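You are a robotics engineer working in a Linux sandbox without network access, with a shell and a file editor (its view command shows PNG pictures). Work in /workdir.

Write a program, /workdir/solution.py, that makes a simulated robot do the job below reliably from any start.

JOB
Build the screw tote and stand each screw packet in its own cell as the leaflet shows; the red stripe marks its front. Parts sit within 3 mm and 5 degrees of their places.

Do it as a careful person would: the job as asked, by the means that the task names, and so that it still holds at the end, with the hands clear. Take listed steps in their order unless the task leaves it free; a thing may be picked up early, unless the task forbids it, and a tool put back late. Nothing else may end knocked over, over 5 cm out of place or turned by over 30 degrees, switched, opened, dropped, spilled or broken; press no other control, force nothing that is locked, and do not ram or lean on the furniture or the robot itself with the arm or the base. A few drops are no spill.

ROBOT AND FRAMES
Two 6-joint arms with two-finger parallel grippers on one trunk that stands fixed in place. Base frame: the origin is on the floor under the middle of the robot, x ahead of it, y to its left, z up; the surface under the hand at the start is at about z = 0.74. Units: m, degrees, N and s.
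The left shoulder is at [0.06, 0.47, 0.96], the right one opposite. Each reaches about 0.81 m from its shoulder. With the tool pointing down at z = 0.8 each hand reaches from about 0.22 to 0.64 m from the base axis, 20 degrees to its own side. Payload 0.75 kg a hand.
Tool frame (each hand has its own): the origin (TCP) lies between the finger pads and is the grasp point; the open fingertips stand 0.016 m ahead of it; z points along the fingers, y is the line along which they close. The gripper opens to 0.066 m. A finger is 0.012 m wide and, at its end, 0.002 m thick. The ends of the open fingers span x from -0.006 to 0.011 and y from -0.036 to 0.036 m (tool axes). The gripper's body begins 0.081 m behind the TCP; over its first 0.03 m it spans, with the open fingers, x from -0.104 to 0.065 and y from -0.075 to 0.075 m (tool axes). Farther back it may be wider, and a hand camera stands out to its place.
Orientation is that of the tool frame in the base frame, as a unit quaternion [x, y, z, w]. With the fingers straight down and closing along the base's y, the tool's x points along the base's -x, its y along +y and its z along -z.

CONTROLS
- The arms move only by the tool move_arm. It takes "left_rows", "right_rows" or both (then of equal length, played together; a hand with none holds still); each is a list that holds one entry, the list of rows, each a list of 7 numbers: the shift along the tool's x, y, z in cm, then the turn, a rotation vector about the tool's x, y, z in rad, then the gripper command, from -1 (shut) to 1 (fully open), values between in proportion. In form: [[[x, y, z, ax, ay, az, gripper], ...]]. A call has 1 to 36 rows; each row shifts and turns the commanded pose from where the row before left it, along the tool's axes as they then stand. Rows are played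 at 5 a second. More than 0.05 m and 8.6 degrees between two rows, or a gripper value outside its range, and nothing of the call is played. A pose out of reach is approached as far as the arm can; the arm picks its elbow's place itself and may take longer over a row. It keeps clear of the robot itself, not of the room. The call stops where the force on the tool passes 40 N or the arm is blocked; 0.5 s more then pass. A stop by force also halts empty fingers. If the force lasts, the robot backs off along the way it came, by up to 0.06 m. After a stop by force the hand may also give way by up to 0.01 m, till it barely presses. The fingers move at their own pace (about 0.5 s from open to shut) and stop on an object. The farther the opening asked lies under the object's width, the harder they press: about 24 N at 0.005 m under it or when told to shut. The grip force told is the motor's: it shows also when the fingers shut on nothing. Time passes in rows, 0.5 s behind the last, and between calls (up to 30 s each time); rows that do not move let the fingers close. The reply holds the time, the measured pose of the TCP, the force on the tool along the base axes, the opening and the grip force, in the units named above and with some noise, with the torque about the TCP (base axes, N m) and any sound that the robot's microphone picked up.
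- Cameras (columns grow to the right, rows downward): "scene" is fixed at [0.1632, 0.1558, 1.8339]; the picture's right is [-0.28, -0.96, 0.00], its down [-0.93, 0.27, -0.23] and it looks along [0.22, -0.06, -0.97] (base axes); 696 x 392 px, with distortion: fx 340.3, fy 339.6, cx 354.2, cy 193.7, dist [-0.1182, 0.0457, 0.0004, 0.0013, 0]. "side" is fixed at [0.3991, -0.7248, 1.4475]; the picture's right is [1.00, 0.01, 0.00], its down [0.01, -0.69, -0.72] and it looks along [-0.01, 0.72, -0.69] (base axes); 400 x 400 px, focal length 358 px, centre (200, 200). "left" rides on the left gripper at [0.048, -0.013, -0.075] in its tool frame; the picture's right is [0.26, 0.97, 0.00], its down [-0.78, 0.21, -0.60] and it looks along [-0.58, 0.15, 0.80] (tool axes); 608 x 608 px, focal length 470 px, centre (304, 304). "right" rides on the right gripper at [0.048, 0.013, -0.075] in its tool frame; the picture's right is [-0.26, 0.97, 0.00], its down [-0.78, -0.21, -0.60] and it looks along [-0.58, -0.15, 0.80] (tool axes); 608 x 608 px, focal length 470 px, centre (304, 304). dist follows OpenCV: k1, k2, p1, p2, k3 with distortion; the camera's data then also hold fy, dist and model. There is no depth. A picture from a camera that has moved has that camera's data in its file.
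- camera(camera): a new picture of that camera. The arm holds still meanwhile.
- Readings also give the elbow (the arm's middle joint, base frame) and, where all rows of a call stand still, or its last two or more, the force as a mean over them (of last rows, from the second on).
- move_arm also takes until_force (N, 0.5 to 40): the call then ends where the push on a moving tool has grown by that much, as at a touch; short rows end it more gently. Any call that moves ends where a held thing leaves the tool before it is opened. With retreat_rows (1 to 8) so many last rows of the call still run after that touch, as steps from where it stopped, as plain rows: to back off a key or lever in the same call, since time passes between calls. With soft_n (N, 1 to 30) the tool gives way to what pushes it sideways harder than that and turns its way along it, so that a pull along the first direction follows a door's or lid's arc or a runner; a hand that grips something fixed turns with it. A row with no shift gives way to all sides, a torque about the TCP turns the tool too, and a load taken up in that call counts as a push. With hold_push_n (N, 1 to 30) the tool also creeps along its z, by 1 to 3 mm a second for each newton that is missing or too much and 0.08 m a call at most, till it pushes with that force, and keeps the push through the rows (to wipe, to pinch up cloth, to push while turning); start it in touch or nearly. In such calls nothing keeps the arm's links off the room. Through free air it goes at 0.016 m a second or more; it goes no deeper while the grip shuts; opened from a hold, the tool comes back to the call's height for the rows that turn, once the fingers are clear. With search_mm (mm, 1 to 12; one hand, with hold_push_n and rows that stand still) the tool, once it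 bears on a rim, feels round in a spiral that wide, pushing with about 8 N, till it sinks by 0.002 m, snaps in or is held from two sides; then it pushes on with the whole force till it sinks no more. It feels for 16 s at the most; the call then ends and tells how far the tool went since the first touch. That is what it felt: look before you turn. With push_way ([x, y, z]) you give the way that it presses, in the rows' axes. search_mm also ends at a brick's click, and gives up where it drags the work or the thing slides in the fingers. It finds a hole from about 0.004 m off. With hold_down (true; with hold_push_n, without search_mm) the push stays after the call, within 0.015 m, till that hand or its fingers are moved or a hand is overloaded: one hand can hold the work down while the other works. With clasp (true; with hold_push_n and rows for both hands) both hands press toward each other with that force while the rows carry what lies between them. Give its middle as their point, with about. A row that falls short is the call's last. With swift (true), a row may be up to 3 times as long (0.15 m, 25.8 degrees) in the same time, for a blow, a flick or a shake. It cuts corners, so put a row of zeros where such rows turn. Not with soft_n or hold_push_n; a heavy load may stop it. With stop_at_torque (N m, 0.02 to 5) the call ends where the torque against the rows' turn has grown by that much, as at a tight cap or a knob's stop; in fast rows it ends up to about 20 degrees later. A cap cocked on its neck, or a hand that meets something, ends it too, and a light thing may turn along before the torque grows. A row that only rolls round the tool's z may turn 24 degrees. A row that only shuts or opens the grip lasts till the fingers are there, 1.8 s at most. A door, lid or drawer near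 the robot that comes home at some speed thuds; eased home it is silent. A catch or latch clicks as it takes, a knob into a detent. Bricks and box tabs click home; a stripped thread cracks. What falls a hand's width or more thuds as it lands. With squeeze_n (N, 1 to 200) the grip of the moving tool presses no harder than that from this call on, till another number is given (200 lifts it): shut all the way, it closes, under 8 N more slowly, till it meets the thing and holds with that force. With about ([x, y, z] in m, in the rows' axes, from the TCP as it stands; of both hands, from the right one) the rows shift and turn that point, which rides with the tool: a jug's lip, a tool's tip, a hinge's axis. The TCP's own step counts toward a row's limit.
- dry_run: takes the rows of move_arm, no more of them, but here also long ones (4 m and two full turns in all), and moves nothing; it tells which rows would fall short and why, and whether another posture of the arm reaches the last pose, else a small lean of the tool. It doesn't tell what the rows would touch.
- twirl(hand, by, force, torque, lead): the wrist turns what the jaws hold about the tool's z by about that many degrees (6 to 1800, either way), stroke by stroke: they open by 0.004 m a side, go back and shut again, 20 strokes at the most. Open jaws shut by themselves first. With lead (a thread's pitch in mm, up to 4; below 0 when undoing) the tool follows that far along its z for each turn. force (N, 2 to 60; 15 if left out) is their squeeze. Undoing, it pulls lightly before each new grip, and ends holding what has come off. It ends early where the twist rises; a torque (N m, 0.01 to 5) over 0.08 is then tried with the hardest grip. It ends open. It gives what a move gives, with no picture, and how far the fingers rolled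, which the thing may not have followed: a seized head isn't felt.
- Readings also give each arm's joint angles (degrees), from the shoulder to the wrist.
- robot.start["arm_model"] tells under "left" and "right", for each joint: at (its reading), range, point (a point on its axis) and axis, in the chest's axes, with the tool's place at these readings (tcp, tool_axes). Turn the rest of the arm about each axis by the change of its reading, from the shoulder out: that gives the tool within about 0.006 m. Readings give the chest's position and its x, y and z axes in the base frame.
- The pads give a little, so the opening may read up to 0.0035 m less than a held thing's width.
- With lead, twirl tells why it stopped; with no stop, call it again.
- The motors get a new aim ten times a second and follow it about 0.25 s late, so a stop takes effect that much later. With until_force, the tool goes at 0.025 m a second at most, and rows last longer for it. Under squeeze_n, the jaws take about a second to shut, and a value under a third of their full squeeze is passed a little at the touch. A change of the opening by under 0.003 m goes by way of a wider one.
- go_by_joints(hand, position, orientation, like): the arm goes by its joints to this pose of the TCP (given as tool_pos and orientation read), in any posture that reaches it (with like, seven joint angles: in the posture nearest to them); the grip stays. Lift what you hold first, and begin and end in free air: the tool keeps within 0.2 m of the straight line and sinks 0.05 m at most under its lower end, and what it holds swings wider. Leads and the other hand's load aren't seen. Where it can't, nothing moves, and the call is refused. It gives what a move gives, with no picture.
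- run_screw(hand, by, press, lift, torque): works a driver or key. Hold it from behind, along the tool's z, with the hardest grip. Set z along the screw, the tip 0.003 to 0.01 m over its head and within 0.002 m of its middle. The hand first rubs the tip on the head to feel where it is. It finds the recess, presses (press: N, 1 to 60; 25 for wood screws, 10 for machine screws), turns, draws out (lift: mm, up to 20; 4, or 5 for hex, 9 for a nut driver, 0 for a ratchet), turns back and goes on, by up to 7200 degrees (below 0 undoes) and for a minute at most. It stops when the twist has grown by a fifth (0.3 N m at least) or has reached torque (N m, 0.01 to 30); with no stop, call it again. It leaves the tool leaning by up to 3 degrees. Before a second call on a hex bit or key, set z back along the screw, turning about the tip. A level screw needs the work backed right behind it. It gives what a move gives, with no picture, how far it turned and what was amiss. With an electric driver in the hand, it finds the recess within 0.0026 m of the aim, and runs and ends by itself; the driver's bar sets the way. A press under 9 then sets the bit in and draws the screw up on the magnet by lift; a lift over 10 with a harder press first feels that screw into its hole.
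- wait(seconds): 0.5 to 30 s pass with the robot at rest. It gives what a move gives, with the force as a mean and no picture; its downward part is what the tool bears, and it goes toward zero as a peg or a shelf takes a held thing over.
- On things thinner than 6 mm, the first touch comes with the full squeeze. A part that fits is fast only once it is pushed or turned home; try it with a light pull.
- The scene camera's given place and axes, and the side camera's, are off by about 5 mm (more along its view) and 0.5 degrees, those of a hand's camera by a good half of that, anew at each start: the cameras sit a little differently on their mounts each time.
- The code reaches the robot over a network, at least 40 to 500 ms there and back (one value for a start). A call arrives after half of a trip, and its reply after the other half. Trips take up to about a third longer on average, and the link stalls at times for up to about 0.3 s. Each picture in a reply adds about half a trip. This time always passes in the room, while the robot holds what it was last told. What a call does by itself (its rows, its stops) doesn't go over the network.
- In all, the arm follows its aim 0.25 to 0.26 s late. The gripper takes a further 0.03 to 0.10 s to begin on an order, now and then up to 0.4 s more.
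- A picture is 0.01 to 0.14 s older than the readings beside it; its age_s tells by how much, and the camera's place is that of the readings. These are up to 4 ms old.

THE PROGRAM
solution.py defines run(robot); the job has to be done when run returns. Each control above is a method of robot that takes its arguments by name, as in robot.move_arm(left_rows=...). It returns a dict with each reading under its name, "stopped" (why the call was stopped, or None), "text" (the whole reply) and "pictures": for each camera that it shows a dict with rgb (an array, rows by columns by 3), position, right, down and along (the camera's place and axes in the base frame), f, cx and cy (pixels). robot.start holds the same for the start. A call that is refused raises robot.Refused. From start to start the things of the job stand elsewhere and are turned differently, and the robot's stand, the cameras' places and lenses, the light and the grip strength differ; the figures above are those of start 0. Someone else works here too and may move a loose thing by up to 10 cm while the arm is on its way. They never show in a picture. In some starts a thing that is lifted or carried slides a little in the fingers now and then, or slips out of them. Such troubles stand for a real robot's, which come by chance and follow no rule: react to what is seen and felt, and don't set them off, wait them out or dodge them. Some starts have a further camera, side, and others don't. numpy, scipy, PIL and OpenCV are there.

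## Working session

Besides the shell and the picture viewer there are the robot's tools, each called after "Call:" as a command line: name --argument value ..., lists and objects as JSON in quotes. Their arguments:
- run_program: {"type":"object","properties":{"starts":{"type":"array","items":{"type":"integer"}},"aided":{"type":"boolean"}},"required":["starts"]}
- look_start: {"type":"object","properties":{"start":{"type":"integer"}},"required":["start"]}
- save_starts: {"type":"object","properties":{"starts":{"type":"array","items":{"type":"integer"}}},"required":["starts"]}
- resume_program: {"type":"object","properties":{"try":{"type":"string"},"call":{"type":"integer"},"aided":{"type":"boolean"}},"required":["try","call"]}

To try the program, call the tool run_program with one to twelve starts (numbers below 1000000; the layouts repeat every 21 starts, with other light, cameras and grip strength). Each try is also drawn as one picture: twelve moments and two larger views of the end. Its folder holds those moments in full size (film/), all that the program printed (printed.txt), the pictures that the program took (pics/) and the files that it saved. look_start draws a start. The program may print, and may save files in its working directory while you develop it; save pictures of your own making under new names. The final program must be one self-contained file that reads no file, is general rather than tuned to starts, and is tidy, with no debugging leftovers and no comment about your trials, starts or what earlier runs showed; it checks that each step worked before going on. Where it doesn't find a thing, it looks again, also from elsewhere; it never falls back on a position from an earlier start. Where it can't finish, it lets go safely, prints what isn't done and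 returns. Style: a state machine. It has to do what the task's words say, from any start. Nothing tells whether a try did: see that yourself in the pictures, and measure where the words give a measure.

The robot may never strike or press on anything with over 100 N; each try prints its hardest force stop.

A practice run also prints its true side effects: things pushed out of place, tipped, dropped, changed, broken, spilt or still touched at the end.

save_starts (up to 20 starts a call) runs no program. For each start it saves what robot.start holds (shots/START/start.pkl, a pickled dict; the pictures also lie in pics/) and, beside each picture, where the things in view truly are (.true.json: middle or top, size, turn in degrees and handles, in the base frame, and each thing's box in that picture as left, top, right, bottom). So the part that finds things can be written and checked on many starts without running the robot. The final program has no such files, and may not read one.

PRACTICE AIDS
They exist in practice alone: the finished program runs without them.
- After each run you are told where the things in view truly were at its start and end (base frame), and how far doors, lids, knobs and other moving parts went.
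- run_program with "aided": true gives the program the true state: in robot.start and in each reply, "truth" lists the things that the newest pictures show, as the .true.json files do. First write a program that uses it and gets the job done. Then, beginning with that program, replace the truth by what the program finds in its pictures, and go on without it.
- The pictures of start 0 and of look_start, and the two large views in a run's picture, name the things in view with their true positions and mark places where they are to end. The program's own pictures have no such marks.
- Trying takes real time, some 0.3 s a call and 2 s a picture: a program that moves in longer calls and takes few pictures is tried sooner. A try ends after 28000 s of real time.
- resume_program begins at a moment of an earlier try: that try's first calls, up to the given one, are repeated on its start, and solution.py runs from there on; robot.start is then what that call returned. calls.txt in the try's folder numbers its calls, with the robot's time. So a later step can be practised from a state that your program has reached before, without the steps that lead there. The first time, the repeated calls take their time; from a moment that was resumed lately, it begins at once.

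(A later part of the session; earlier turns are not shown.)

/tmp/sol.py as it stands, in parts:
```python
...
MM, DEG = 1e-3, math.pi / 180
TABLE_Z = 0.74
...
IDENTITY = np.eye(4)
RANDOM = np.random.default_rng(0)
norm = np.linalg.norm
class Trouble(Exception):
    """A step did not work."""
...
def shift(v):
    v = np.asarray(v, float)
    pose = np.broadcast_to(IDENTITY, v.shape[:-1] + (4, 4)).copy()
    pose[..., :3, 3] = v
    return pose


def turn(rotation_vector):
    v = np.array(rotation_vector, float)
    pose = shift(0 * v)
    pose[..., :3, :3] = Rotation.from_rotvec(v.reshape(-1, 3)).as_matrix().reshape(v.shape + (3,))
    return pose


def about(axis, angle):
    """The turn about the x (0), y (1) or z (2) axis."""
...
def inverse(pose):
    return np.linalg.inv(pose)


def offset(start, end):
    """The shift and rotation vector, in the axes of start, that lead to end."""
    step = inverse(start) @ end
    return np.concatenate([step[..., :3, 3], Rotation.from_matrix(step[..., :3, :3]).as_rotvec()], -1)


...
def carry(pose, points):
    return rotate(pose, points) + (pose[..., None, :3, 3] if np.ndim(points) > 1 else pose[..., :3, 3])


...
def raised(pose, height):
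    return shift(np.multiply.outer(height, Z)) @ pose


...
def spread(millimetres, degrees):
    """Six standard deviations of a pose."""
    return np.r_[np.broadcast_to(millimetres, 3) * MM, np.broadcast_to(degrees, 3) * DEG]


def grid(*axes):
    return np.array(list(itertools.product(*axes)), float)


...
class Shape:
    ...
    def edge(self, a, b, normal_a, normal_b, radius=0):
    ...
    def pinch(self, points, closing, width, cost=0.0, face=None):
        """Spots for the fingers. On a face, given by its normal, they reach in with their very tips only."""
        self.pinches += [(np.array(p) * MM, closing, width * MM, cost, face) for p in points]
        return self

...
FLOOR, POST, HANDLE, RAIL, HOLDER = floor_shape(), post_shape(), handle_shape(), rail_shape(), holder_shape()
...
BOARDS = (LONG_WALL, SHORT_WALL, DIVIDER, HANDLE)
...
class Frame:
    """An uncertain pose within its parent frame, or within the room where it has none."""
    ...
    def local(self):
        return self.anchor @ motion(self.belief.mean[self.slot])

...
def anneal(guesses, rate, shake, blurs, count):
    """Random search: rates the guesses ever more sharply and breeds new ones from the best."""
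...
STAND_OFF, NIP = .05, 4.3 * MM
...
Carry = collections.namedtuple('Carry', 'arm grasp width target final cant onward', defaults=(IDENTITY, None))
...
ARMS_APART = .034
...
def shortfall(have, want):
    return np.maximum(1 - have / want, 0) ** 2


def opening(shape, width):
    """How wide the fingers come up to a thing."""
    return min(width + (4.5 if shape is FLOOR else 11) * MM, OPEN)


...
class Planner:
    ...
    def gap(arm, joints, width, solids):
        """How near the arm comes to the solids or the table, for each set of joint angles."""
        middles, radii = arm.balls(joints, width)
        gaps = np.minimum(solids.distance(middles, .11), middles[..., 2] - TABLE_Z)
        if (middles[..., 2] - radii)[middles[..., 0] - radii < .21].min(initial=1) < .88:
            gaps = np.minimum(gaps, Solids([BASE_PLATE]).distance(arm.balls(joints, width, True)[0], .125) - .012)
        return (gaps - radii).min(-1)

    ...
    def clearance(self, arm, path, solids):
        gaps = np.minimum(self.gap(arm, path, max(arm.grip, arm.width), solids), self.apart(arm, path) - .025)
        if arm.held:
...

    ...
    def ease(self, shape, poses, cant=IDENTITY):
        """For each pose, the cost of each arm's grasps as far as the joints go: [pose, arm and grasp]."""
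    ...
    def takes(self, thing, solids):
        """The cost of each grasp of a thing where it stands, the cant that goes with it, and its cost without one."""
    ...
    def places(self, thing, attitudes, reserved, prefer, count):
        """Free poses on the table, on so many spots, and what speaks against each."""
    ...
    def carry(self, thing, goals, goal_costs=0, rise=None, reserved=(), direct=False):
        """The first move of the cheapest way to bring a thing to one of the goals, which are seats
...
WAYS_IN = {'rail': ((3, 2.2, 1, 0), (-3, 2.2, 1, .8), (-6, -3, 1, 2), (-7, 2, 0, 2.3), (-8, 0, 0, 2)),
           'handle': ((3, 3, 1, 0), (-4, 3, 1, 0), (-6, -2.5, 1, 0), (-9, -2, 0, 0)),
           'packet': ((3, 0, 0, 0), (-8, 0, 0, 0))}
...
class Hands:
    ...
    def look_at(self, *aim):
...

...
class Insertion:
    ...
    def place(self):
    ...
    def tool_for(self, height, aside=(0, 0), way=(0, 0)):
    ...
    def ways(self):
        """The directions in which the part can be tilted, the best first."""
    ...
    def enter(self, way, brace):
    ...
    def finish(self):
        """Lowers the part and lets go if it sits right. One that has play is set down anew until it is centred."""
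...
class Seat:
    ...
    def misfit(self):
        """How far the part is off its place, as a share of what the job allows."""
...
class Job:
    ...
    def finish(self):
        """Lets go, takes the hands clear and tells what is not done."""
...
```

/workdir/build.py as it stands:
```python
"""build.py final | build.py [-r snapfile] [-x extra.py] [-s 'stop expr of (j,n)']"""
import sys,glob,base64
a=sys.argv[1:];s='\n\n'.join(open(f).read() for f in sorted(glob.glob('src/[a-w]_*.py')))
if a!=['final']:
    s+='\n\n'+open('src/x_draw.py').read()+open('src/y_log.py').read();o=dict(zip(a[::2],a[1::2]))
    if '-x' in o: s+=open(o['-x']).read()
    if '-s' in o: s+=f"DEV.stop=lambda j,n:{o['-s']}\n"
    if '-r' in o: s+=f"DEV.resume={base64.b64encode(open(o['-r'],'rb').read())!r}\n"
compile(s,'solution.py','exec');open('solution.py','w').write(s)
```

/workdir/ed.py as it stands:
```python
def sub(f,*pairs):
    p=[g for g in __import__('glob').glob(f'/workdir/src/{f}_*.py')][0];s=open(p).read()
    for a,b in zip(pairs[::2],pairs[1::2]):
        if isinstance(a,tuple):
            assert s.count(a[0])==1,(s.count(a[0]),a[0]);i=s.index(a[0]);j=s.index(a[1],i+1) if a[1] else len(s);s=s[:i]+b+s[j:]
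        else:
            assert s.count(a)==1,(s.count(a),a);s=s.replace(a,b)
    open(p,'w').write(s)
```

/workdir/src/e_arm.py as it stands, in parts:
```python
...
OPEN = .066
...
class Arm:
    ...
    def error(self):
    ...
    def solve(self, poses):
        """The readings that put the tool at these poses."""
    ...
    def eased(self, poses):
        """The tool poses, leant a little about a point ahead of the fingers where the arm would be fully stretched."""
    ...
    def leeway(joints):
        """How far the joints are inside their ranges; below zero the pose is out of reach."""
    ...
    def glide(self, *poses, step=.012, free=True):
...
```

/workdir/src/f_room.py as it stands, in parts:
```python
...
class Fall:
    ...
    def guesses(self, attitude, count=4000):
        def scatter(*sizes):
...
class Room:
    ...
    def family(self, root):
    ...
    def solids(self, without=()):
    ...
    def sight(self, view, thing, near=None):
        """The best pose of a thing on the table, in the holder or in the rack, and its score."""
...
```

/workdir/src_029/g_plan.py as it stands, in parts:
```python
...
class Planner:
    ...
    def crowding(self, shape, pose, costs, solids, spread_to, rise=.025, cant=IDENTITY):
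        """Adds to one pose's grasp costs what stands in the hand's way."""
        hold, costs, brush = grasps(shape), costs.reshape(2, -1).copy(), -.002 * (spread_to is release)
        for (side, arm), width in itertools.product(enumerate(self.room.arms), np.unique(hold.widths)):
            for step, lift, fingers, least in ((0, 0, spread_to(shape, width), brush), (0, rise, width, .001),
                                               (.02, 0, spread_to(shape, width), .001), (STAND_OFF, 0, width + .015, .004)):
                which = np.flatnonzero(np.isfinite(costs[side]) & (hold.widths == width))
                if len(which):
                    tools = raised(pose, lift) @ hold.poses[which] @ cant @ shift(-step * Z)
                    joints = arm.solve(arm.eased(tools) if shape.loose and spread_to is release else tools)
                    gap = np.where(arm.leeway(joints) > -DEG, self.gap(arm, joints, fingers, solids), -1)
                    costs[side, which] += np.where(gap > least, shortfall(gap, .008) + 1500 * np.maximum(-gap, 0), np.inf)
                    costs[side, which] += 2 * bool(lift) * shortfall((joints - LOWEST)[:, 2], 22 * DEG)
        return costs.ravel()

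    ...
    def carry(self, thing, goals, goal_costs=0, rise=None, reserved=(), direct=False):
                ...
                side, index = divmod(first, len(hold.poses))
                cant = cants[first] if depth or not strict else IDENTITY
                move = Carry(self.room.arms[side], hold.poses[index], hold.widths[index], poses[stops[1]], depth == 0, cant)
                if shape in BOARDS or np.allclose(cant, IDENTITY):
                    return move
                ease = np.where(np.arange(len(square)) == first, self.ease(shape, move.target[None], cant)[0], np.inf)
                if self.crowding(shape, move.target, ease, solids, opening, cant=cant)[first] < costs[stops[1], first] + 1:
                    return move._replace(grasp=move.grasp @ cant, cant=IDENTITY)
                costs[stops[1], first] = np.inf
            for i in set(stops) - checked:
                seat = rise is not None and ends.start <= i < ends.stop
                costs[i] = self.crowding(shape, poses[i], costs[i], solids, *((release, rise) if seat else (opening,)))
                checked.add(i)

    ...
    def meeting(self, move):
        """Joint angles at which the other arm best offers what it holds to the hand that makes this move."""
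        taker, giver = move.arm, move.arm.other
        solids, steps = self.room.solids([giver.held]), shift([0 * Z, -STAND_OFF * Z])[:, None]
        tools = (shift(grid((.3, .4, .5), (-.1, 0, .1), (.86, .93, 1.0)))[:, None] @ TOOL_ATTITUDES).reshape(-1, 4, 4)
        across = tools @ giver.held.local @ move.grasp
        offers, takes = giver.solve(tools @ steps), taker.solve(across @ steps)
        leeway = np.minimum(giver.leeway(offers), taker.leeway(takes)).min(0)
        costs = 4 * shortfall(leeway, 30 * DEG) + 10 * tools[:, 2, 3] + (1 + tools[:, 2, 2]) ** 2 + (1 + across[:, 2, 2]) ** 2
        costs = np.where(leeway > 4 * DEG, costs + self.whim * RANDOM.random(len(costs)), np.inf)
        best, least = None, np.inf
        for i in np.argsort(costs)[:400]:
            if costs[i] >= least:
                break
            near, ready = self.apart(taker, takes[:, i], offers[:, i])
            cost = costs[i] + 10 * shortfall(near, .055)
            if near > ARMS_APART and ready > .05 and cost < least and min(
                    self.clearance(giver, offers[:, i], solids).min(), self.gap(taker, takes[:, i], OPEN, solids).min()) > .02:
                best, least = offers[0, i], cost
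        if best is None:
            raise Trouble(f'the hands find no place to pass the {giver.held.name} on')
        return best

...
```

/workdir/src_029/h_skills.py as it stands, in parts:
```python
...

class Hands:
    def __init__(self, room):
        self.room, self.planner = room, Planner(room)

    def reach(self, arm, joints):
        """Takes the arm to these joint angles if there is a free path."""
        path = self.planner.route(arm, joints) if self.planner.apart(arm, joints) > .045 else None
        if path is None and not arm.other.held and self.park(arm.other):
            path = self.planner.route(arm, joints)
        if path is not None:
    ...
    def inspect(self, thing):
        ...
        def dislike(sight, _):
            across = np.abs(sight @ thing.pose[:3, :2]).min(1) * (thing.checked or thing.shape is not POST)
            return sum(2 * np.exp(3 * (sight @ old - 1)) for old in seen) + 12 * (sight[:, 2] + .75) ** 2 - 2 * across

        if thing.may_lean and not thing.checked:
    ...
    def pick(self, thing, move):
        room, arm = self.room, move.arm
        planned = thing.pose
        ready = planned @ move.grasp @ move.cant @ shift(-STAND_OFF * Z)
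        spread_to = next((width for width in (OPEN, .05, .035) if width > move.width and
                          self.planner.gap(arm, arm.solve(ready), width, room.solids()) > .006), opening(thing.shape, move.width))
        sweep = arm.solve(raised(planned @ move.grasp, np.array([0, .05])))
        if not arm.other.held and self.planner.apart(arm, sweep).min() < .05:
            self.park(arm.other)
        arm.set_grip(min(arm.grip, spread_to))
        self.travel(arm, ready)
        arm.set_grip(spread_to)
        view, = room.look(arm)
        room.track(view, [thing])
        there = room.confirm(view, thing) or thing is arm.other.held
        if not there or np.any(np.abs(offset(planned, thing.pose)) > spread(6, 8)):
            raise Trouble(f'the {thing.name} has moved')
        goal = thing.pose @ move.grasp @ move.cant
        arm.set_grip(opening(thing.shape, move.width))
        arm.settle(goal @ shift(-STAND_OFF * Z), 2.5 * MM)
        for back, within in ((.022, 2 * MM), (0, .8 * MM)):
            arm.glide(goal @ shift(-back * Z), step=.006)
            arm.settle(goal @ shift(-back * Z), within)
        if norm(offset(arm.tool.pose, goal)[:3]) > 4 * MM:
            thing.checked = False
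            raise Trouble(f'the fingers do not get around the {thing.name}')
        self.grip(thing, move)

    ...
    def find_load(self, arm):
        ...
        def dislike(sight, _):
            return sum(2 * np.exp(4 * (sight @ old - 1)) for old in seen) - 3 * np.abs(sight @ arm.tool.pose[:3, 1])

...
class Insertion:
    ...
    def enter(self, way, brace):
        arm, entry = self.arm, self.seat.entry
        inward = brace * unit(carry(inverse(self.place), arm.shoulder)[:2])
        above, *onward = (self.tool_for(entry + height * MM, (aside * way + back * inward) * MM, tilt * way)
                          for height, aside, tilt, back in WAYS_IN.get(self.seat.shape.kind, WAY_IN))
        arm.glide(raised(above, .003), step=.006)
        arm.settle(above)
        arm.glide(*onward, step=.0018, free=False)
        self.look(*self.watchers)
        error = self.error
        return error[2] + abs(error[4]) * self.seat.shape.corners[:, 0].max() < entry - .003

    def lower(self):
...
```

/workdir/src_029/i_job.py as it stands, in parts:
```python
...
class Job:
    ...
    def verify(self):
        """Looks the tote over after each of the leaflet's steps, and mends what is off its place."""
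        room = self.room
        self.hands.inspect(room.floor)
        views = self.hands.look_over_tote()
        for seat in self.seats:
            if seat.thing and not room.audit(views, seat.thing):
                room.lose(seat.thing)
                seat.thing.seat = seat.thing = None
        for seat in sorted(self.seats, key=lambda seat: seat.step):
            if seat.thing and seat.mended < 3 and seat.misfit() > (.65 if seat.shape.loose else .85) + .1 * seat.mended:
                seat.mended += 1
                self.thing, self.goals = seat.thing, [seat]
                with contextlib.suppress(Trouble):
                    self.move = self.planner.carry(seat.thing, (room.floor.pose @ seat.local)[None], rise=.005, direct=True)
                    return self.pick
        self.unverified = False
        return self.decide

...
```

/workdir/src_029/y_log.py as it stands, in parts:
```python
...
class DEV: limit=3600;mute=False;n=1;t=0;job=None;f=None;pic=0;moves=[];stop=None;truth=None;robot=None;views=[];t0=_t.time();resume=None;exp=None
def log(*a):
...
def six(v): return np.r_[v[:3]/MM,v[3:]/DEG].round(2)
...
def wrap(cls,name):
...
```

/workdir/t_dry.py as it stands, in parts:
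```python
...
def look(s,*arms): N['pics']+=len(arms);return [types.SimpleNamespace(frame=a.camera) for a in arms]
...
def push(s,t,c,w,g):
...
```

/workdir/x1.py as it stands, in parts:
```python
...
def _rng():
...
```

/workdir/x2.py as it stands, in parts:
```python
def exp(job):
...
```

View /workdir/v/m.png

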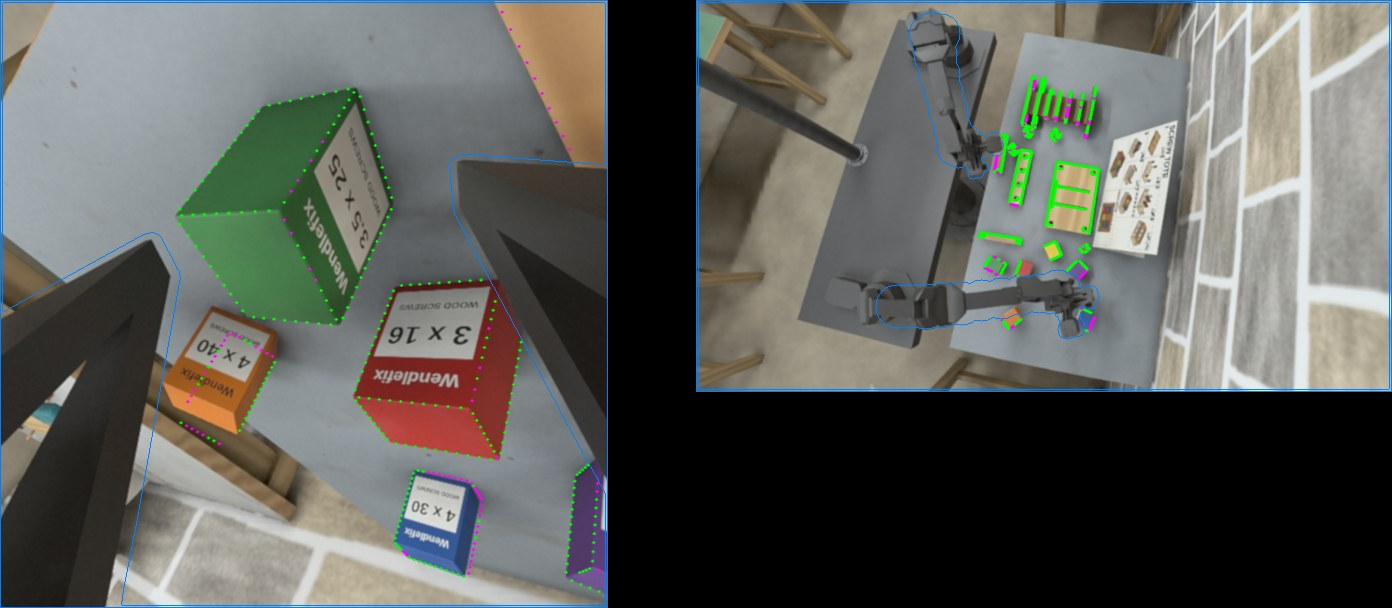

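```bash
cd /workdir && awk 'length>120{print FILENAME":"FNR":"$0}' src/[a-w]_*.py | sed 's#src/##; s#_[a-z]*\.py##'
```

```text
b:120:        """The poses after random shifts and turns in the room's axes, each of which moves the shape by about its size."""
b:190:    return shape.pinch([(side * x, 0, z) for side in (-1, 1) for x, z in ((10, 14), (56, 88), (70, 58), (88, 25))], Y, 6, 2)
e:20:                       (-88, 11, -117, 22), (-52, 0, -122, 28), (0, 0, -125, 42), (0, 0, -160, 44), (0, 0, -200, 48)]) * MM
f:39:        poses = shift(self.centre + scatter(.035, .07)) @ turn(scatter(0, .15, .5)) @ about(2, self.heading + scatter(.4, 3)[:, 0])
f:57:        options = [anneal(np.concatenate([self.guesses(attitude) for _ in range(6)]), self.rate, self.shake, blurs, 1250)
f:72:        self.stands = [Frame(self.belief, self.floor, IDENTITY, spread(1, 1)) for _ in range(3)]    # of earlier pictures
f:127:        front = xs[step(xs[:, None, None] * X + grid([0], np.arange(-.4, .5, .01), [TABLE_Z]), .006 * X, .1, .45).argmax()]
f:287:            slacks = [(spread((size, size, .1), (.1, .1, size / thing.shape.size / 15)), shift(thing.middle)) for size in (2, 8)]
g:15:CANTS = [(shift(PINCH) @ about(0, angle * DEG) @ shift(-PINCH), abs(angle) / 4) for angle in (0, -5, 5, -10, 10, -15, 15, -22, 22)]
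g:118:        rows = np.r_[0, np.cumsum(np.maximum(norm(steps[:, :3], axis=1) / .04, norm(steps[:, 3:], axis=1) / .13) + 1e-9)]
g:137:                yield [via(shift(back * unit((arm.shoulder - tool[:3, 3]) * [1, 1, 0]) + lift * Z) @ tool) for tool in tools]
g:151:        """Joint angles from which the arm's camera sees the points, and their cost; dislike rates the direction of sight."""
g:201:                                               (.02, 0, spread_to(shape, width), .001), (STAND_OFF, 0, width + .015, .004)):
g:207:                    costs[side, which] += np.where(gap > least, shortfall(gap, .008) + 1500 * np.maximum(-gap, 0), np.inf)
g:290:                move = Carry(self.room.arms[side], hold.poses[index], hold.widths[index], poses[stops[1]], depth == 0, cant)
g:294:                if self.crowding(shape, move.target, ease, solids, opening, cant=cant)[first] < costs[stops[1], first] + 1:
g:334:        costs = 4 * shortfall(leeway, 30 * DEG) + 10 * tools[:, 2, 3] + (1 + tools[:, 2, 2]) ** 2 + (1 + across[:, 2, 2]) ** 2
g:343:                    self.clearance(giver, offers[:, i], solids).min(), self.gap(taker, takes[:, i], OPEN, solids).min()) > .02:
g:353:        poses, costs = self.places(thing, attitudes, (), lambda spots: 3 * np.abs(norm(spots - arm.shoulder, axis=1) - .5), 30)
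h:112:            return sum(3 * np.exp(3 * (sight @ old - 1)) for old in seen) + 12 * (sight[:, 2] + (.75 if seen else 1.1)) ** 2
h:154:                          self.planner.gap(arm, arm.solve(ready), width, room.solids()) > .006), opening(thing.shape, move.width))
h:218:            view = self.look_at([arm.other], carry(thing.pose, thing.shape.paint), .14 + 1.2 * thing.shape.size, dislike,
h:354:        """Pushes a thing that cannot be gripped toward free space; one that leans goes along the edge that it stands on."""
h:395:        return self.eased(self.place @ shift(np.r_[aside, height] + pivot) @ tilt @ shift(-pivot) @ inverse(self.thing.local))
h:440:        if arm.leeway(joints) < -5 * DEG or self.planner.gap(arm, joints, self.width, self.room.solids([self.thing])) < -.003:
h:461:            self.arm.glide(*[self.tool_for(height + .002, aside)] * stuck, self.tool_for(goal, aside), step=.003, free=False)
h:494:        if norm(self.error[:2]) < .012 and self.error[2] < self.seat.entry and norm(self.error[3:]) < .3 and self.finish():
i:52:            if error < .12 and .6 < -np.linalg.det(lattice[:2]) / areas.mean() < 1.5 and stripe.reshape(3, 8).any(1).all():
i:155:            return 4 * (1 - sight @ rotate(pose, unit(Y - .6 * Z))) + sum(2 * np.exp(8 * (sight @ old - 1)) for old in seen)
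i:186:        spots += list(grid(room.table[0, 0] + np.array([.12, .33]), room.table[:, 1].mean() + np.linspace(-.5, .5, 5), [TABLE_Z]))
i:209:            costs = self.planner.ease(shape, np.array([thing.pose for thing in self.room.things if thing.shape is shape]))
i:266:        self.floor_near = any(site is stops[-1] for site in self.sites) and norm(offset(stops[-1], room.floor.pose)[:3]) < .015
i:285:        plans = [functools.partial(self.planner.carry, direct=thing.shape in BOARDS), self.planner.relay, self.planner.carry]
i:357:                    self.move = self.planner.carry(seat.thing, (room.floor.pose @ seat.local)[None], rise=.005, direct=True)
i:368:            self.unverified |= bool(thing) and len(room.family(room.floor)) > 1 and norm(thing.middle - room.floor.middle) < .2
i:413:        pushes = sorted(grid(np.arange(.02, .3, .01), np.arange(-30, 31, 10) * DEG), key=lambda p: p[0] + .2 * abs(p[1]))
i:430:        undone = [seat.shape.name for seat in self.seats if not seat.thing or seat.misfit() > 1.2] + ['packets'] * (not self.plan_read)
```

```bash
cd /workdir && export OMP_NUM_THREADS=1 OPENBLAS_NUM_THREADS=1 && cat > t.py <<'EOF'
from ed import sub
sub('b','''"""The poses after random shifts and turns in the room's axes, each of which moves the shape by about its size."""''',
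'''"""The poses after random shifts and turns in the room's axes; the sizes tell how far each moves the shape."""''',
'''    return shape.pinch([(side * x, 0, z) for side in (-1, 1) for x, z in ((10, 14), (56, 88), (70, 58), (88, 25))], Y, 6, 2)
''','''    rim = (10, 14), (56, 88), (70, 58), (88, 25)
    return shape.pinch([(side * x, 0, z) for side in (-1, 1) for x, z in rim], Y, 6, 2)
''')
sub('e','''(0, 0, -160, 44), (0, 0, -200, 48)]) * MM''','''(0, 0, -160, 44),
                       (0, 0, -200, 48)]) * MM''')
sub('f','''        poses = shift(self.centre + scatter(.035, .07)) @ turn(scatter(0, .15, .5)) @ about(2, self.heading + scatter(.4, 3)[:, 0])
        poses = poses @ attitude @ shift(-self.shape.middle) @ RANDOM.choice(self.flips, count)
''','''        turns = turn(scatter(0, .15, .5)) @ about(2, self.heading + scatter(.4, 3)[:, 0]) @ attitude
        poses = shift(self.centre + scatter(.035, .07)) @ turns @ shift(-self.shape.middle)
        poses = poses @ RANDOM.choice(self.flips, count)
''','''        options = [anneal(np.concatenate([self.guesses(attitude) for _ in range(6)]), self.rate, self.shake, blurs, 1250)
                   for attitude in self.shape.attitudes]
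        return max(options, key=lambda option: option[1])
''','''        swarms = (np.concatenate([self.guesses(attitude) for _ in range(6)]) for attitude in self.shape.attitudes)
        options = [anneal(swarm, self.rate, self.shake, blurs, 1250) for swarm in swarms]
        return max(options, key=lambda option: option[1])
''','''        self.stands = [Frame(self.belief, self.floor, IDENTITY, spread(1, 1)) for _ in range(3)]    # of earlier pictures
''','''        # Where the camera stood for pictures that are judged together.
        self.stands = [Frame(self.belief, self.floor, IDENTITY, spread(1, 1)) for _ in range(3)]
''','''        front = xs[step(xs[:, None, None] * X + grid([0], np.arange(-.4, .5, .01), [TABLE_Z]), .006 * X, .1, .45).argmax()]
''','''        rims = xs[:, None, None] * X + grid([0], np.arange(-.4, .5, .01), [TABLE_Z])
        front = xs[step(rims, .006 * X, .1, .45).argmax()]
''','''size / thing.shape.size / 15)), shift(thing.middle)) for size in (2, 8)]''','''size / thing.shape.size / 15)), shift(thing.middle))
                      for size in (2, 8)]''')
sub('g','''abs(angle) / 4) for angle in (0, -5''','''abs(angle) / 4)
         for angle in (0, -5''',
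'''        rows = np.r_[0, np.cumsum(np.maximum(norm(steps[:, :3], axis=1) / .04, norm(steps[:, 3:], axis=1) / .13) + 1e-9)]
''','''        lengths = np.maximum(norm(steps[:, :3], axis=1) / .04, norm(steps[:, 3:], axis=1) / .13)
        rows = np.r_[0, np.cumsum(lengths + 1e-9)]
''','''+ lift * Z) @ tool) for tool in tools]''','''+ lift * Z) @ tool)
                       for tool in tools]''',
'''"""Joint angles from which the arm's camera sees the points, and their cost; dislike rates the direction of sight."""''',
'''"""Joint angles from which the arm's camera sees the points, and their cost. Dislike rates a line of sight."""''',
'''            for step, lift, fingers, least in ((0, 0, spread_to(shape, width), brush), (0, rise, width, .001),
                                               (.02, 0, spread_to(shape, width), .001), (STAND_OFF, 0, width + .015, .004)):
''','''            wide = spread_to(shape, width)
            for step, lift, fingers, least in ((0, 0, wide, brush), (0, rise, width, .001), (.02, 0, wide, .001),
                                               (STAND_OFF, 0, width + .015, .004)):
''','''                    costs[side, which] += np.where(gap > least, shortfall(gap, .008) + 1500 * np.maximum(-gap, 0), np.inf)
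''','''                    squeeze = shortfall(gap, .008) + 1500 * np.maximum(-gap, 0)
                    costs[side, which] += np.where(gap > least, squeeze, np.inf)
''','''                move = Carry(self.room.arms[side], hold.poses[index], hold.widths[index], poses[stops[1]], depth == 0, cant)
''','''                arm, stop = self.room.arms[side], stops[1]
                move = Carry(arm, hold.poses[index], hold.widths[index], poses[stop], depth == 0, cant)
''','''[first] < costs[stops[1], first] + 1:''','''[first] < costs[stop, first] + 1:''','''                costs[stops[1], first] = np.inf''','''                costs[stop, first] = np.inf''',
'''        costs = 4 * shortfall(leeway, 30 * DEG) + 10 * tools[:, 2, 3] + (1 + tools[:, 2, 2]) ** 2 + (1 + across[:, 2, 2]) ** 2
''','''        leans = (1 + tools[:, 2, 2]) ** 2 + (1 + across[:, 2, 2]) ** 2
        costs = 4 * shortfall(leeway, 30 * DEG) + 10 * tools[:, 2, 3] + leans
''','''            if near > ARMS_APART and ready > .05 and cost < least and min(
                    self.clearance(giver, offers[:, i], solids).min(), self.gap(taker, takes[:, i], OPEN, solids).min()) > .02:
''','''            if (near > ARMS_APART and ready > .05 and cost < least and
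                    self.clearance(giver, offers[:, i], solids).min() > .02 and
                    self.gap(taker, takes[:, i], OPEN, solids).min() > .02):
''','''        poses, costs = self.places(thing, attitudes, (), lambda spots: 3 * np.abs(norm(spots - arm.shoulder, axis=1) - .5), 30)
''','''        poses, costs = self.places(thing, attitudes, (), lambda spots: (
            3 * np.abs(norm(spots - arm.shoulder, axis=1) - .5)), 30)
''')
sub('h','''            return sum(3 * np.exp(3 * (sight @ old - 1)) for old in seen) + 12 * (sight[:, 2] + (.75 if seen else 1.1)) ** 2
''','''            return 3 * staleness(sight, seen) + 12 * (sight[:, 2] + (.75 if seen else 1.1)) ** 2
''','''            return sum(2 * np.exp(3 * (sight @ old - 1)) for old in seen) + 12 * (sight[:, 2] + .75) ** 2 - 2 * across
''','''            return 2 * staleness(sight, seen) + 12 * (sight[:, 2] + .75) ** 2 - 2 * across
''','''            return sum(2 * np.exp(4 * (sight @ old - 1)) for old in seen) - 3''','''            return 2 * staleness(sight, seen, 4) - 3''',
'''class Hands:
''','''def staleness(sight, seen, sharpness=3):
    """How much each line of sight is like those that were used before."""
    return sum(np.exp(sharpness * (sight @ old - 1)) for old in seen)


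class Hands:
    """What the two hands and their cameras can do. A step that does not work raises Trouble."""

''','''        spread_to = next((width for width in (OPEN, .05, .035) if width > move.width and
                          self.planner.gap(arm, arm.solve(ready), width, room.solids()) > .006), opening(thing.shape, move.width))
''','''        widths = (width for width in (OPEN, .05, .035)
                  if width > move.width and self.planner.gap(arm, arm.solve(ready), width, room.solids()) > .006)
        spread_to = next(widths, opening(thing.shape, move.width))
''','''            view = self.look_at([arm.other], carry(thing.pose, thing.shape.paint), .14 + 1.2 * thing.shape.size, dislike,
                                self.room.solids([thing]))''','''            view = self.look_at([arm.other], carry(thing.pose, thing.shape.paint), .14 + 1.2 * thing.shape.size,
                                dislike, self.room.solids([thing]))''',
'''toward free space; one that leans goes along the edge that it stands on."""''','''toward free space; one that leans goes along its lower edge."""''',
'''        return self.eased(self.place @ shift(np.r_[aside, height] + pivot) @ tilt @ shift(-pivot) @ inverse(self.thing.local))
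''','''        pose = self.place @ shift(np.r_[aside, height] + pivot) @ tilt @ shift(-pivot)
        return self.eased(pose @ inverse(self.thing.local))
''','''        if arm.leeway(joints) < -5 * DEG or self.planner.gap(arm, joints, self.width, self.room.solids([self.thing])) < -.003:
''','''        gap = self.planner.gap(arm, joints, self.width, self.room.solids([self.thing]))
        if arm.leeway(joints) < -5 * DEG or gap < -.003:
''','''            self.arm.glide(*[self.tool_for(height + .002, aside)] * stuck, self.tool_for(goal, aside), step=.003, free=False)
''','''            levels = (height + .002, goal) if stuck else (goal,)
            self.arm.glide(*(self.tool_for(z, aside) for z in levels), step=.003, free=False)
''','''        if norm(self.error[:2]) < .012 and self.error[2] < self.seat.entry and norm(self.error[3:]) < .3 and self.finish():
''','''        error = self.error
        if norm(error[:2]) < .012 and error[2] < self.seat.entry and norm(error[3:]) < .3 and self.finish():
''')
sub('i','''            if error < .12 and .6 < -np.linalg.det(lattice[:2]) / areas.mean() < 1.5 and stripe.reshape(3, 8).any(1).all():
''','''            size = -np.linalg.det(lattice[:2]) / areas.mean()
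            if error < .12 and .6 < size < 1.5 and stripe.reshape(3, 8).any(1).all():
''',''' + sum(2 * np.exp(8 * (sight @ old - 1)) for old in seen)''',''' + 2 * staleness(sight, seen, 8)''',
'''        spots += list(grid(room.table[0, 0] + np.array([.12, .33]), room.table[:, 1].mean() + np.linspace(-.5, .5, 5), [TABLE_Z]))
''','''        middle_of_front = np.array([room.table[0, 0], room.table[:, 1].mean(), TABLE_Z])
        spots += list(middle_of_front + grid((.1, .33), np.linspace(-.5, .5, 5), [0]))
''','''            costs = self.planner.ease(shape, np.array([thing.pose for thing in self.room.things if thing.shape is shape]))
''','''            parts = [thing.pose for thing in self.room.things if thing.shape is shape]
            costs = self.planner.ease(shape, np.array(parts))
''','''        self.floor_near = any(site is stops[-1] for site in self.sites) and norm(offset(stops[-1], room.floor.pose)[:3]) < .015
        if self.floor_near:
''','''        if any(site is stops[-1] for site in self.sites) and norm(offset(stops[-1], room.floor.pose)[:3]) < .015:
            self.floor_near = True
''','''        plans = [functools.partial(self.planner.carry, direct=thing.shape in BOARDS), self.planner.relay, self.planner.carry]
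''','''        plans = [functools.partial(self.planner.carry, direct=thing.shape in BOARDS), self.planner.relay,
                 self.planner.carry]
''','''            if seat.thing and seat.mended < 3 and seat.misfit() > (.65 if seat.shape.loose else .85) + .1 * seat.mended:
                seat.mended += 1
                self.thing, self.goals = seat.thing, [seat]
                with contextlib.suppress(Trouble):
                    self.move = self.planner.carry(seat.thing, (room.floor.pose @ seat.local)[None], rise=.005, direct=True)
''','''            if seat.thing and seat.mended < 3 and seat.misfit() > (.65 if seat.shape.loose else .85) + .1 * seat.mended:
                seat.mended += 1
                self.thing, self.goals, place = seat.thing, [seat], room.floor.pose @ seat.local
                with contextlib.suppress(Trouble):
                    self.move = self.planner.carry(seat.thing, place[None], rise=.005, direct=True)
''','''            self.unverified |= bool(thing) and len(room.family(room.floor)) > 1 and norm(thing.middle - room.floor.middle) < .2
''','''            if thing and len(room.family(room.floor)) > 1 and norm(thing.middle - room.floor.middle) < .2:
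                self.unverified = True
''','''        pushes = sorted(grid(np.arange(.02, .3, .01), np.arange(-30, 31, 10) * DEG), key=lambda p: p[0] + .2 * abs(p[1]))
''','''        pushes = sorted(grid(np.arange(.02, .3, .01), np.arange(-30, 31, 10) * DEG),
                        key=lambda push: push[0] + .2 * abs(push[1]))
''','''        undone = [seat.shape.name for seat in self.seats if not seat.thing or seat.misfit() > 1.2] + ['packets'] * (not self.plan_read)
''','''        undone = [seat.shape.name for seat in self.seats if not seat.thing or seat.misfit() > 1.2]
        if not self.plan_read:
            undone.append('packets')
''')
EOF
python3 t.py; awk 'length>120{print FILENAME":"FNR":"$0}' src/[a-w]_*.py; cp x1.py x2.py; cat >> x2.py <<'EOF'

TRIALS={'cur':((3,2.2,1,0),(-3,2.2,1,.8),(-6,-3,1,2),(-7,2,0,2.3),(-8,0,0,2)),
'dir':((3,0,0,0),(-1,0,0,0),(-8,0,0,1)),
'tilt':((3,.8,1,0),(-4,.8,1,.3),(-8,0,0,1)),
'long':((3,3,1,0),(-2,3,1,.3),(-5,-6,1,1),(-7,-3,0,1),(-8,0,0,1)),
'peck':((3,0,0,0),(-5,0,0,.5),(0,0,0,0),(0,1.8,0,0),(-6,1.8,0,.5),(-1,0,0,0),(0,-1.8,0,0),(-7,-1.8,0,.5),(-8,0,0,.5))}
@wrap(Insertion,'approach')
def _(old,s):
    old(s)
    if s.seat.shape is not RAIL or getattr(s.seat,'tried',0): return
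    s.seat.tried=1;keep=WAYS_IN['rail']
    try:
        for k in _rng().permutation(['dir','dir','tilt','long','long','peck','tilt']):
            WAYS_IN['rail']=TRIALS[k];w=s.ways();w=w[_rng().integers(len(w))]
            ok=s.enter(w,1);log('  TRIAL',k,bool(ok),s.arm.side,int(w[1]*np.sign(s.seat.local[0,3])),len(s.watchers),six(s.error))
            s.arm.glide(raised(s.arm.tool.pose,s.seat.entry+.008-s.error[2]),step=.004,free=False);s.look(*s.watchers)
    finally: WAYS_IN['rail']=keep
DEV.limit=3800
EOF
timeout 500 python3 t_dry.py $(ls runs/029_start200013/s*make_room.snap | head -1) | cut -c1-300; python3 build.py -x x2.py && python3 smoke.py
```

```text
200013 floL posL raiL holL floL15 posL posL posR30 posL15 divL divL lonL lonL shoL shoL30 hanL raiR15 raiL15 yelR15 oraR greR redR15 purR30* purR bluR30* bluL15 push[95.  0.]@[263.  30. 749.] push[90.  0.]@[366.  30. 749.] holL | open 0 real~21min cpu56
smoke ok 9
```

```bash
cd /workdir && cat x2.py && cat x1.py && cat build.py && wc -l src/*.py solution.py
```

```text
ODDS=dict(post=.5,rail=.5,packet=.35,holder=.15);DROPPED=collections.Counter()
def _rng():
    if not hasattr(DEV,'rng'): DEV.rng=np.random.default_rng(int(abs(sum(DEV.robot.start['left_tool_pos'])*1e4+DEV.robot.start['right_tool_pos'][0]*1e8)))
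    return DEV.rng
@wrap(Arm,'follow')
def _(old,s,path,*a,**k):
    th=s.held
    if 'truth' in DEV.robot.start and th and th.shape is not FLOOR and len(path)>7 and _tb.extract_stack()[-3].name=='reach' and not DEV.job.move.onward and not DEV.job.setbacks>1:
        if _rng().random()<ODDS.get(th.shape.kind,.55)*.15**DROPPED[th]:
            low=carry(s.tool_at(np.array(path))@th.local,th.shape.corners)[...,2].min(1)[:30]-TABLE_Z
            ok=np.flatnonzero(low<(.075 if _rng().random()<.75 else .11))
            if len(ok):
                i=int(_rng().choice(ok));DROPPED[th]+=1;r=DEV.robot
                class R:
                    Refused=r.Refused;go_by_joints=r.go_by_joints
                    def move_arm(**kw):
                        (key,(rows,)),=kw.items();g=min(2*(s.width+.006)/OPEN-1,1)
                        rows=rows[:i+1]+[x[:6]+[g] for x in rows[i+1:i+3]]+[[0]*6+[g]]+[[0]*6+[-1]]*2
                        return dict(r.move_arm(**{key:[rows]}),stopped='injected')
                log('  DROP',th.name,i,len(path),round(low[i]/MM));s.robot=R
                try: old(s,path,*a,**k)
                finally: s.robot=r
    return old(s,path,*a,**k)
@wrap(Hands,'push')
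def _(old,s,th,c,way,w):
    log('  PUSH',th.name,way/MM);return old(s,th,c,way,w)
DEV.stop=lambda j,n:'truth' in DEV.robot.start and j.abandoned
DEV.limit=3500

TRIALS={'cur':((3,2.2,1,0),(-3,2.2,1,.8),(-6,-3,1,2),(-7,2,0,2.3),(-8,0,0,2)),
'dir':((3,0,0,0),(-1,0,0,0),(-8,0,0,1)),
'tilt':((3,.8,1,0),(-4,.8,1,.3),(-8,0,0,1)),
'long':((3,3,1,0),(-2,3,1,.3),(-5,-6,1,1),(-7,-3,0,1),(-8,0,0,1)),
'peck':((3,0,0,0),(-5,0,0,.5),(0,0,0,0),(0,1.8,0,0),(-6,1.8,0,.5),(-1,0,0,0),(0,-1.8,0,0),(-7,-1.8,0,.5),(-8,0,0,.5))}
@wrap(Insertion,'approach')
def _(old,s):
    old(s)
    if s.seat.shape is not RAIL or getattr(s.seat,'tried',0): return
    s.seat.tried=1;keep=WAYS_IN['rail']
    try:
        for k in _rng().permutation(['dir','dir','tilt','long','long','peck','tilt']):
            WAYS_IN['rail']=TRIALS[k];w=s.ways();w=w[_rng().integers(len(w))]
            ok=s.enter(w,1);log('  TRIAL',k,bool(ok),s.arm.side,int(w[1]*np.sign(s.seat.local[0,3])),len(s.watchers),six(s.error))
            s.arm.glide(raised(s.arm.tool.pose,s.seat.entry+.008-s.error[2]),step=.004,free=False);s.look(*s.watchers)
    finally: WAYS_IN['rail']=keep
DEV.limit=3800
ODDS=dict(post=.5,rail=.5,packet=.35,holder=.15);DROPPED=collections.Counter()
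def _rng():
    if not hasattr(DEV,'rng'): DEV.rng=np.random.default_rng(int(abs(sum(DEV.robot.start['left_tool_pos'])*1e4+DEV.robot.start['right_tool_pos'][0]*1e8)))
    return DEV.rng
@wrap(Arm,'follow')
def _(old,s,path,*a,**k):
    th=s.held
    if 'truth' in DEV.robot.start and th and th.shape is not FLOOR and len(path)>7 and _tb.extract_stack()[-3].name=='reach' and not DEV.job.move.onward and not DEV.job.setbacks>1:
        if _rng().random()<ODDS.get(th.shape.kind,.55)*.15**DROPPED[th]:
            low=carry(s.tool_at(np.array(path))@th.local,th.shape.corners)[...,2].min(1)[:30]-TABLE_Z
            ok=np.flatnonzero(low<(.075 if _rng().random()<.75 else .11))
            if len(ok):
                i=int(_rng().choice(ok));DROPPED[th]+=1;r=DEV.robot
                class R:
                    Refused=r.Refused;go_by_joints=r.go_by_joints
                    def move_arm(**kw):
                        (key,(rows,)),=kw.items();g=min(2*(s.width+.006)/OPEN-1,1)
                        rows=rows[:i+1]+[x[:6]+[g] for x in rows[i+1:i+3]]+[[0]*6+[g]]+[[0]*6+[-1]]*2
                        return dict(r.move_arm(**{key:[rows]}),stopped='injected')
                log('  DROP',th.name,i,len(path),round(low[i]/MM));s.robot=R
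                try: old(s,path,*a,**k)
                finally: s.robot=r
    return old(s,path,*a,**k)
@wrap(Hands,'push')
def _(old,s,th,c,way,w):
    log('  PUSH',th.name,way/MM);return old(s,th,c,way,w)
DEV.stop=lambda j,n:'truth' in DEV.robot.start and j.abandoned
DEV.limit=3500
"""build.py final | build.py [-r snapfile] [-x extra.py] [-s 'stop expr of (j,n)']"""
import sys,glob,base64
a=sys.argv[1:];s='\n\n'.join(open(f).read() for f in sorted(glob.glob('src/[a-w]_*.py')))
if a!=['final']:
    s+='\n\n'+open('src/x_draw.py').read()+open('src/y_log.py').read();o=dict(zip(a[::2],a[1::2]))
    if '-x' in o: s+=open(o['-x']).read()
    if '-s' in o: s+=f"DEV.stop=lambda j,n:{o['-s']}\n"
    if '-r' in o: s+=f"DEV.resume={base64.b64encode(open(o['-r'],'rb').read())!r}\n"
compile(s,'solution.py','exec');open('solution.py','w').write(s)
   122 src/a_base.py
   228 src/b_parts.py
   156 src/c_belief.py
   321 src/d_vision.py
   255 src/e_arm.py
   367 src/f_room.py
   377 src/g_plan.py
   520 src/h_skills.py
   446 src/i_job.py
    31 src/x_draw.py
    85 src/y_log.py
  2972 solution.py
  5880 total
```

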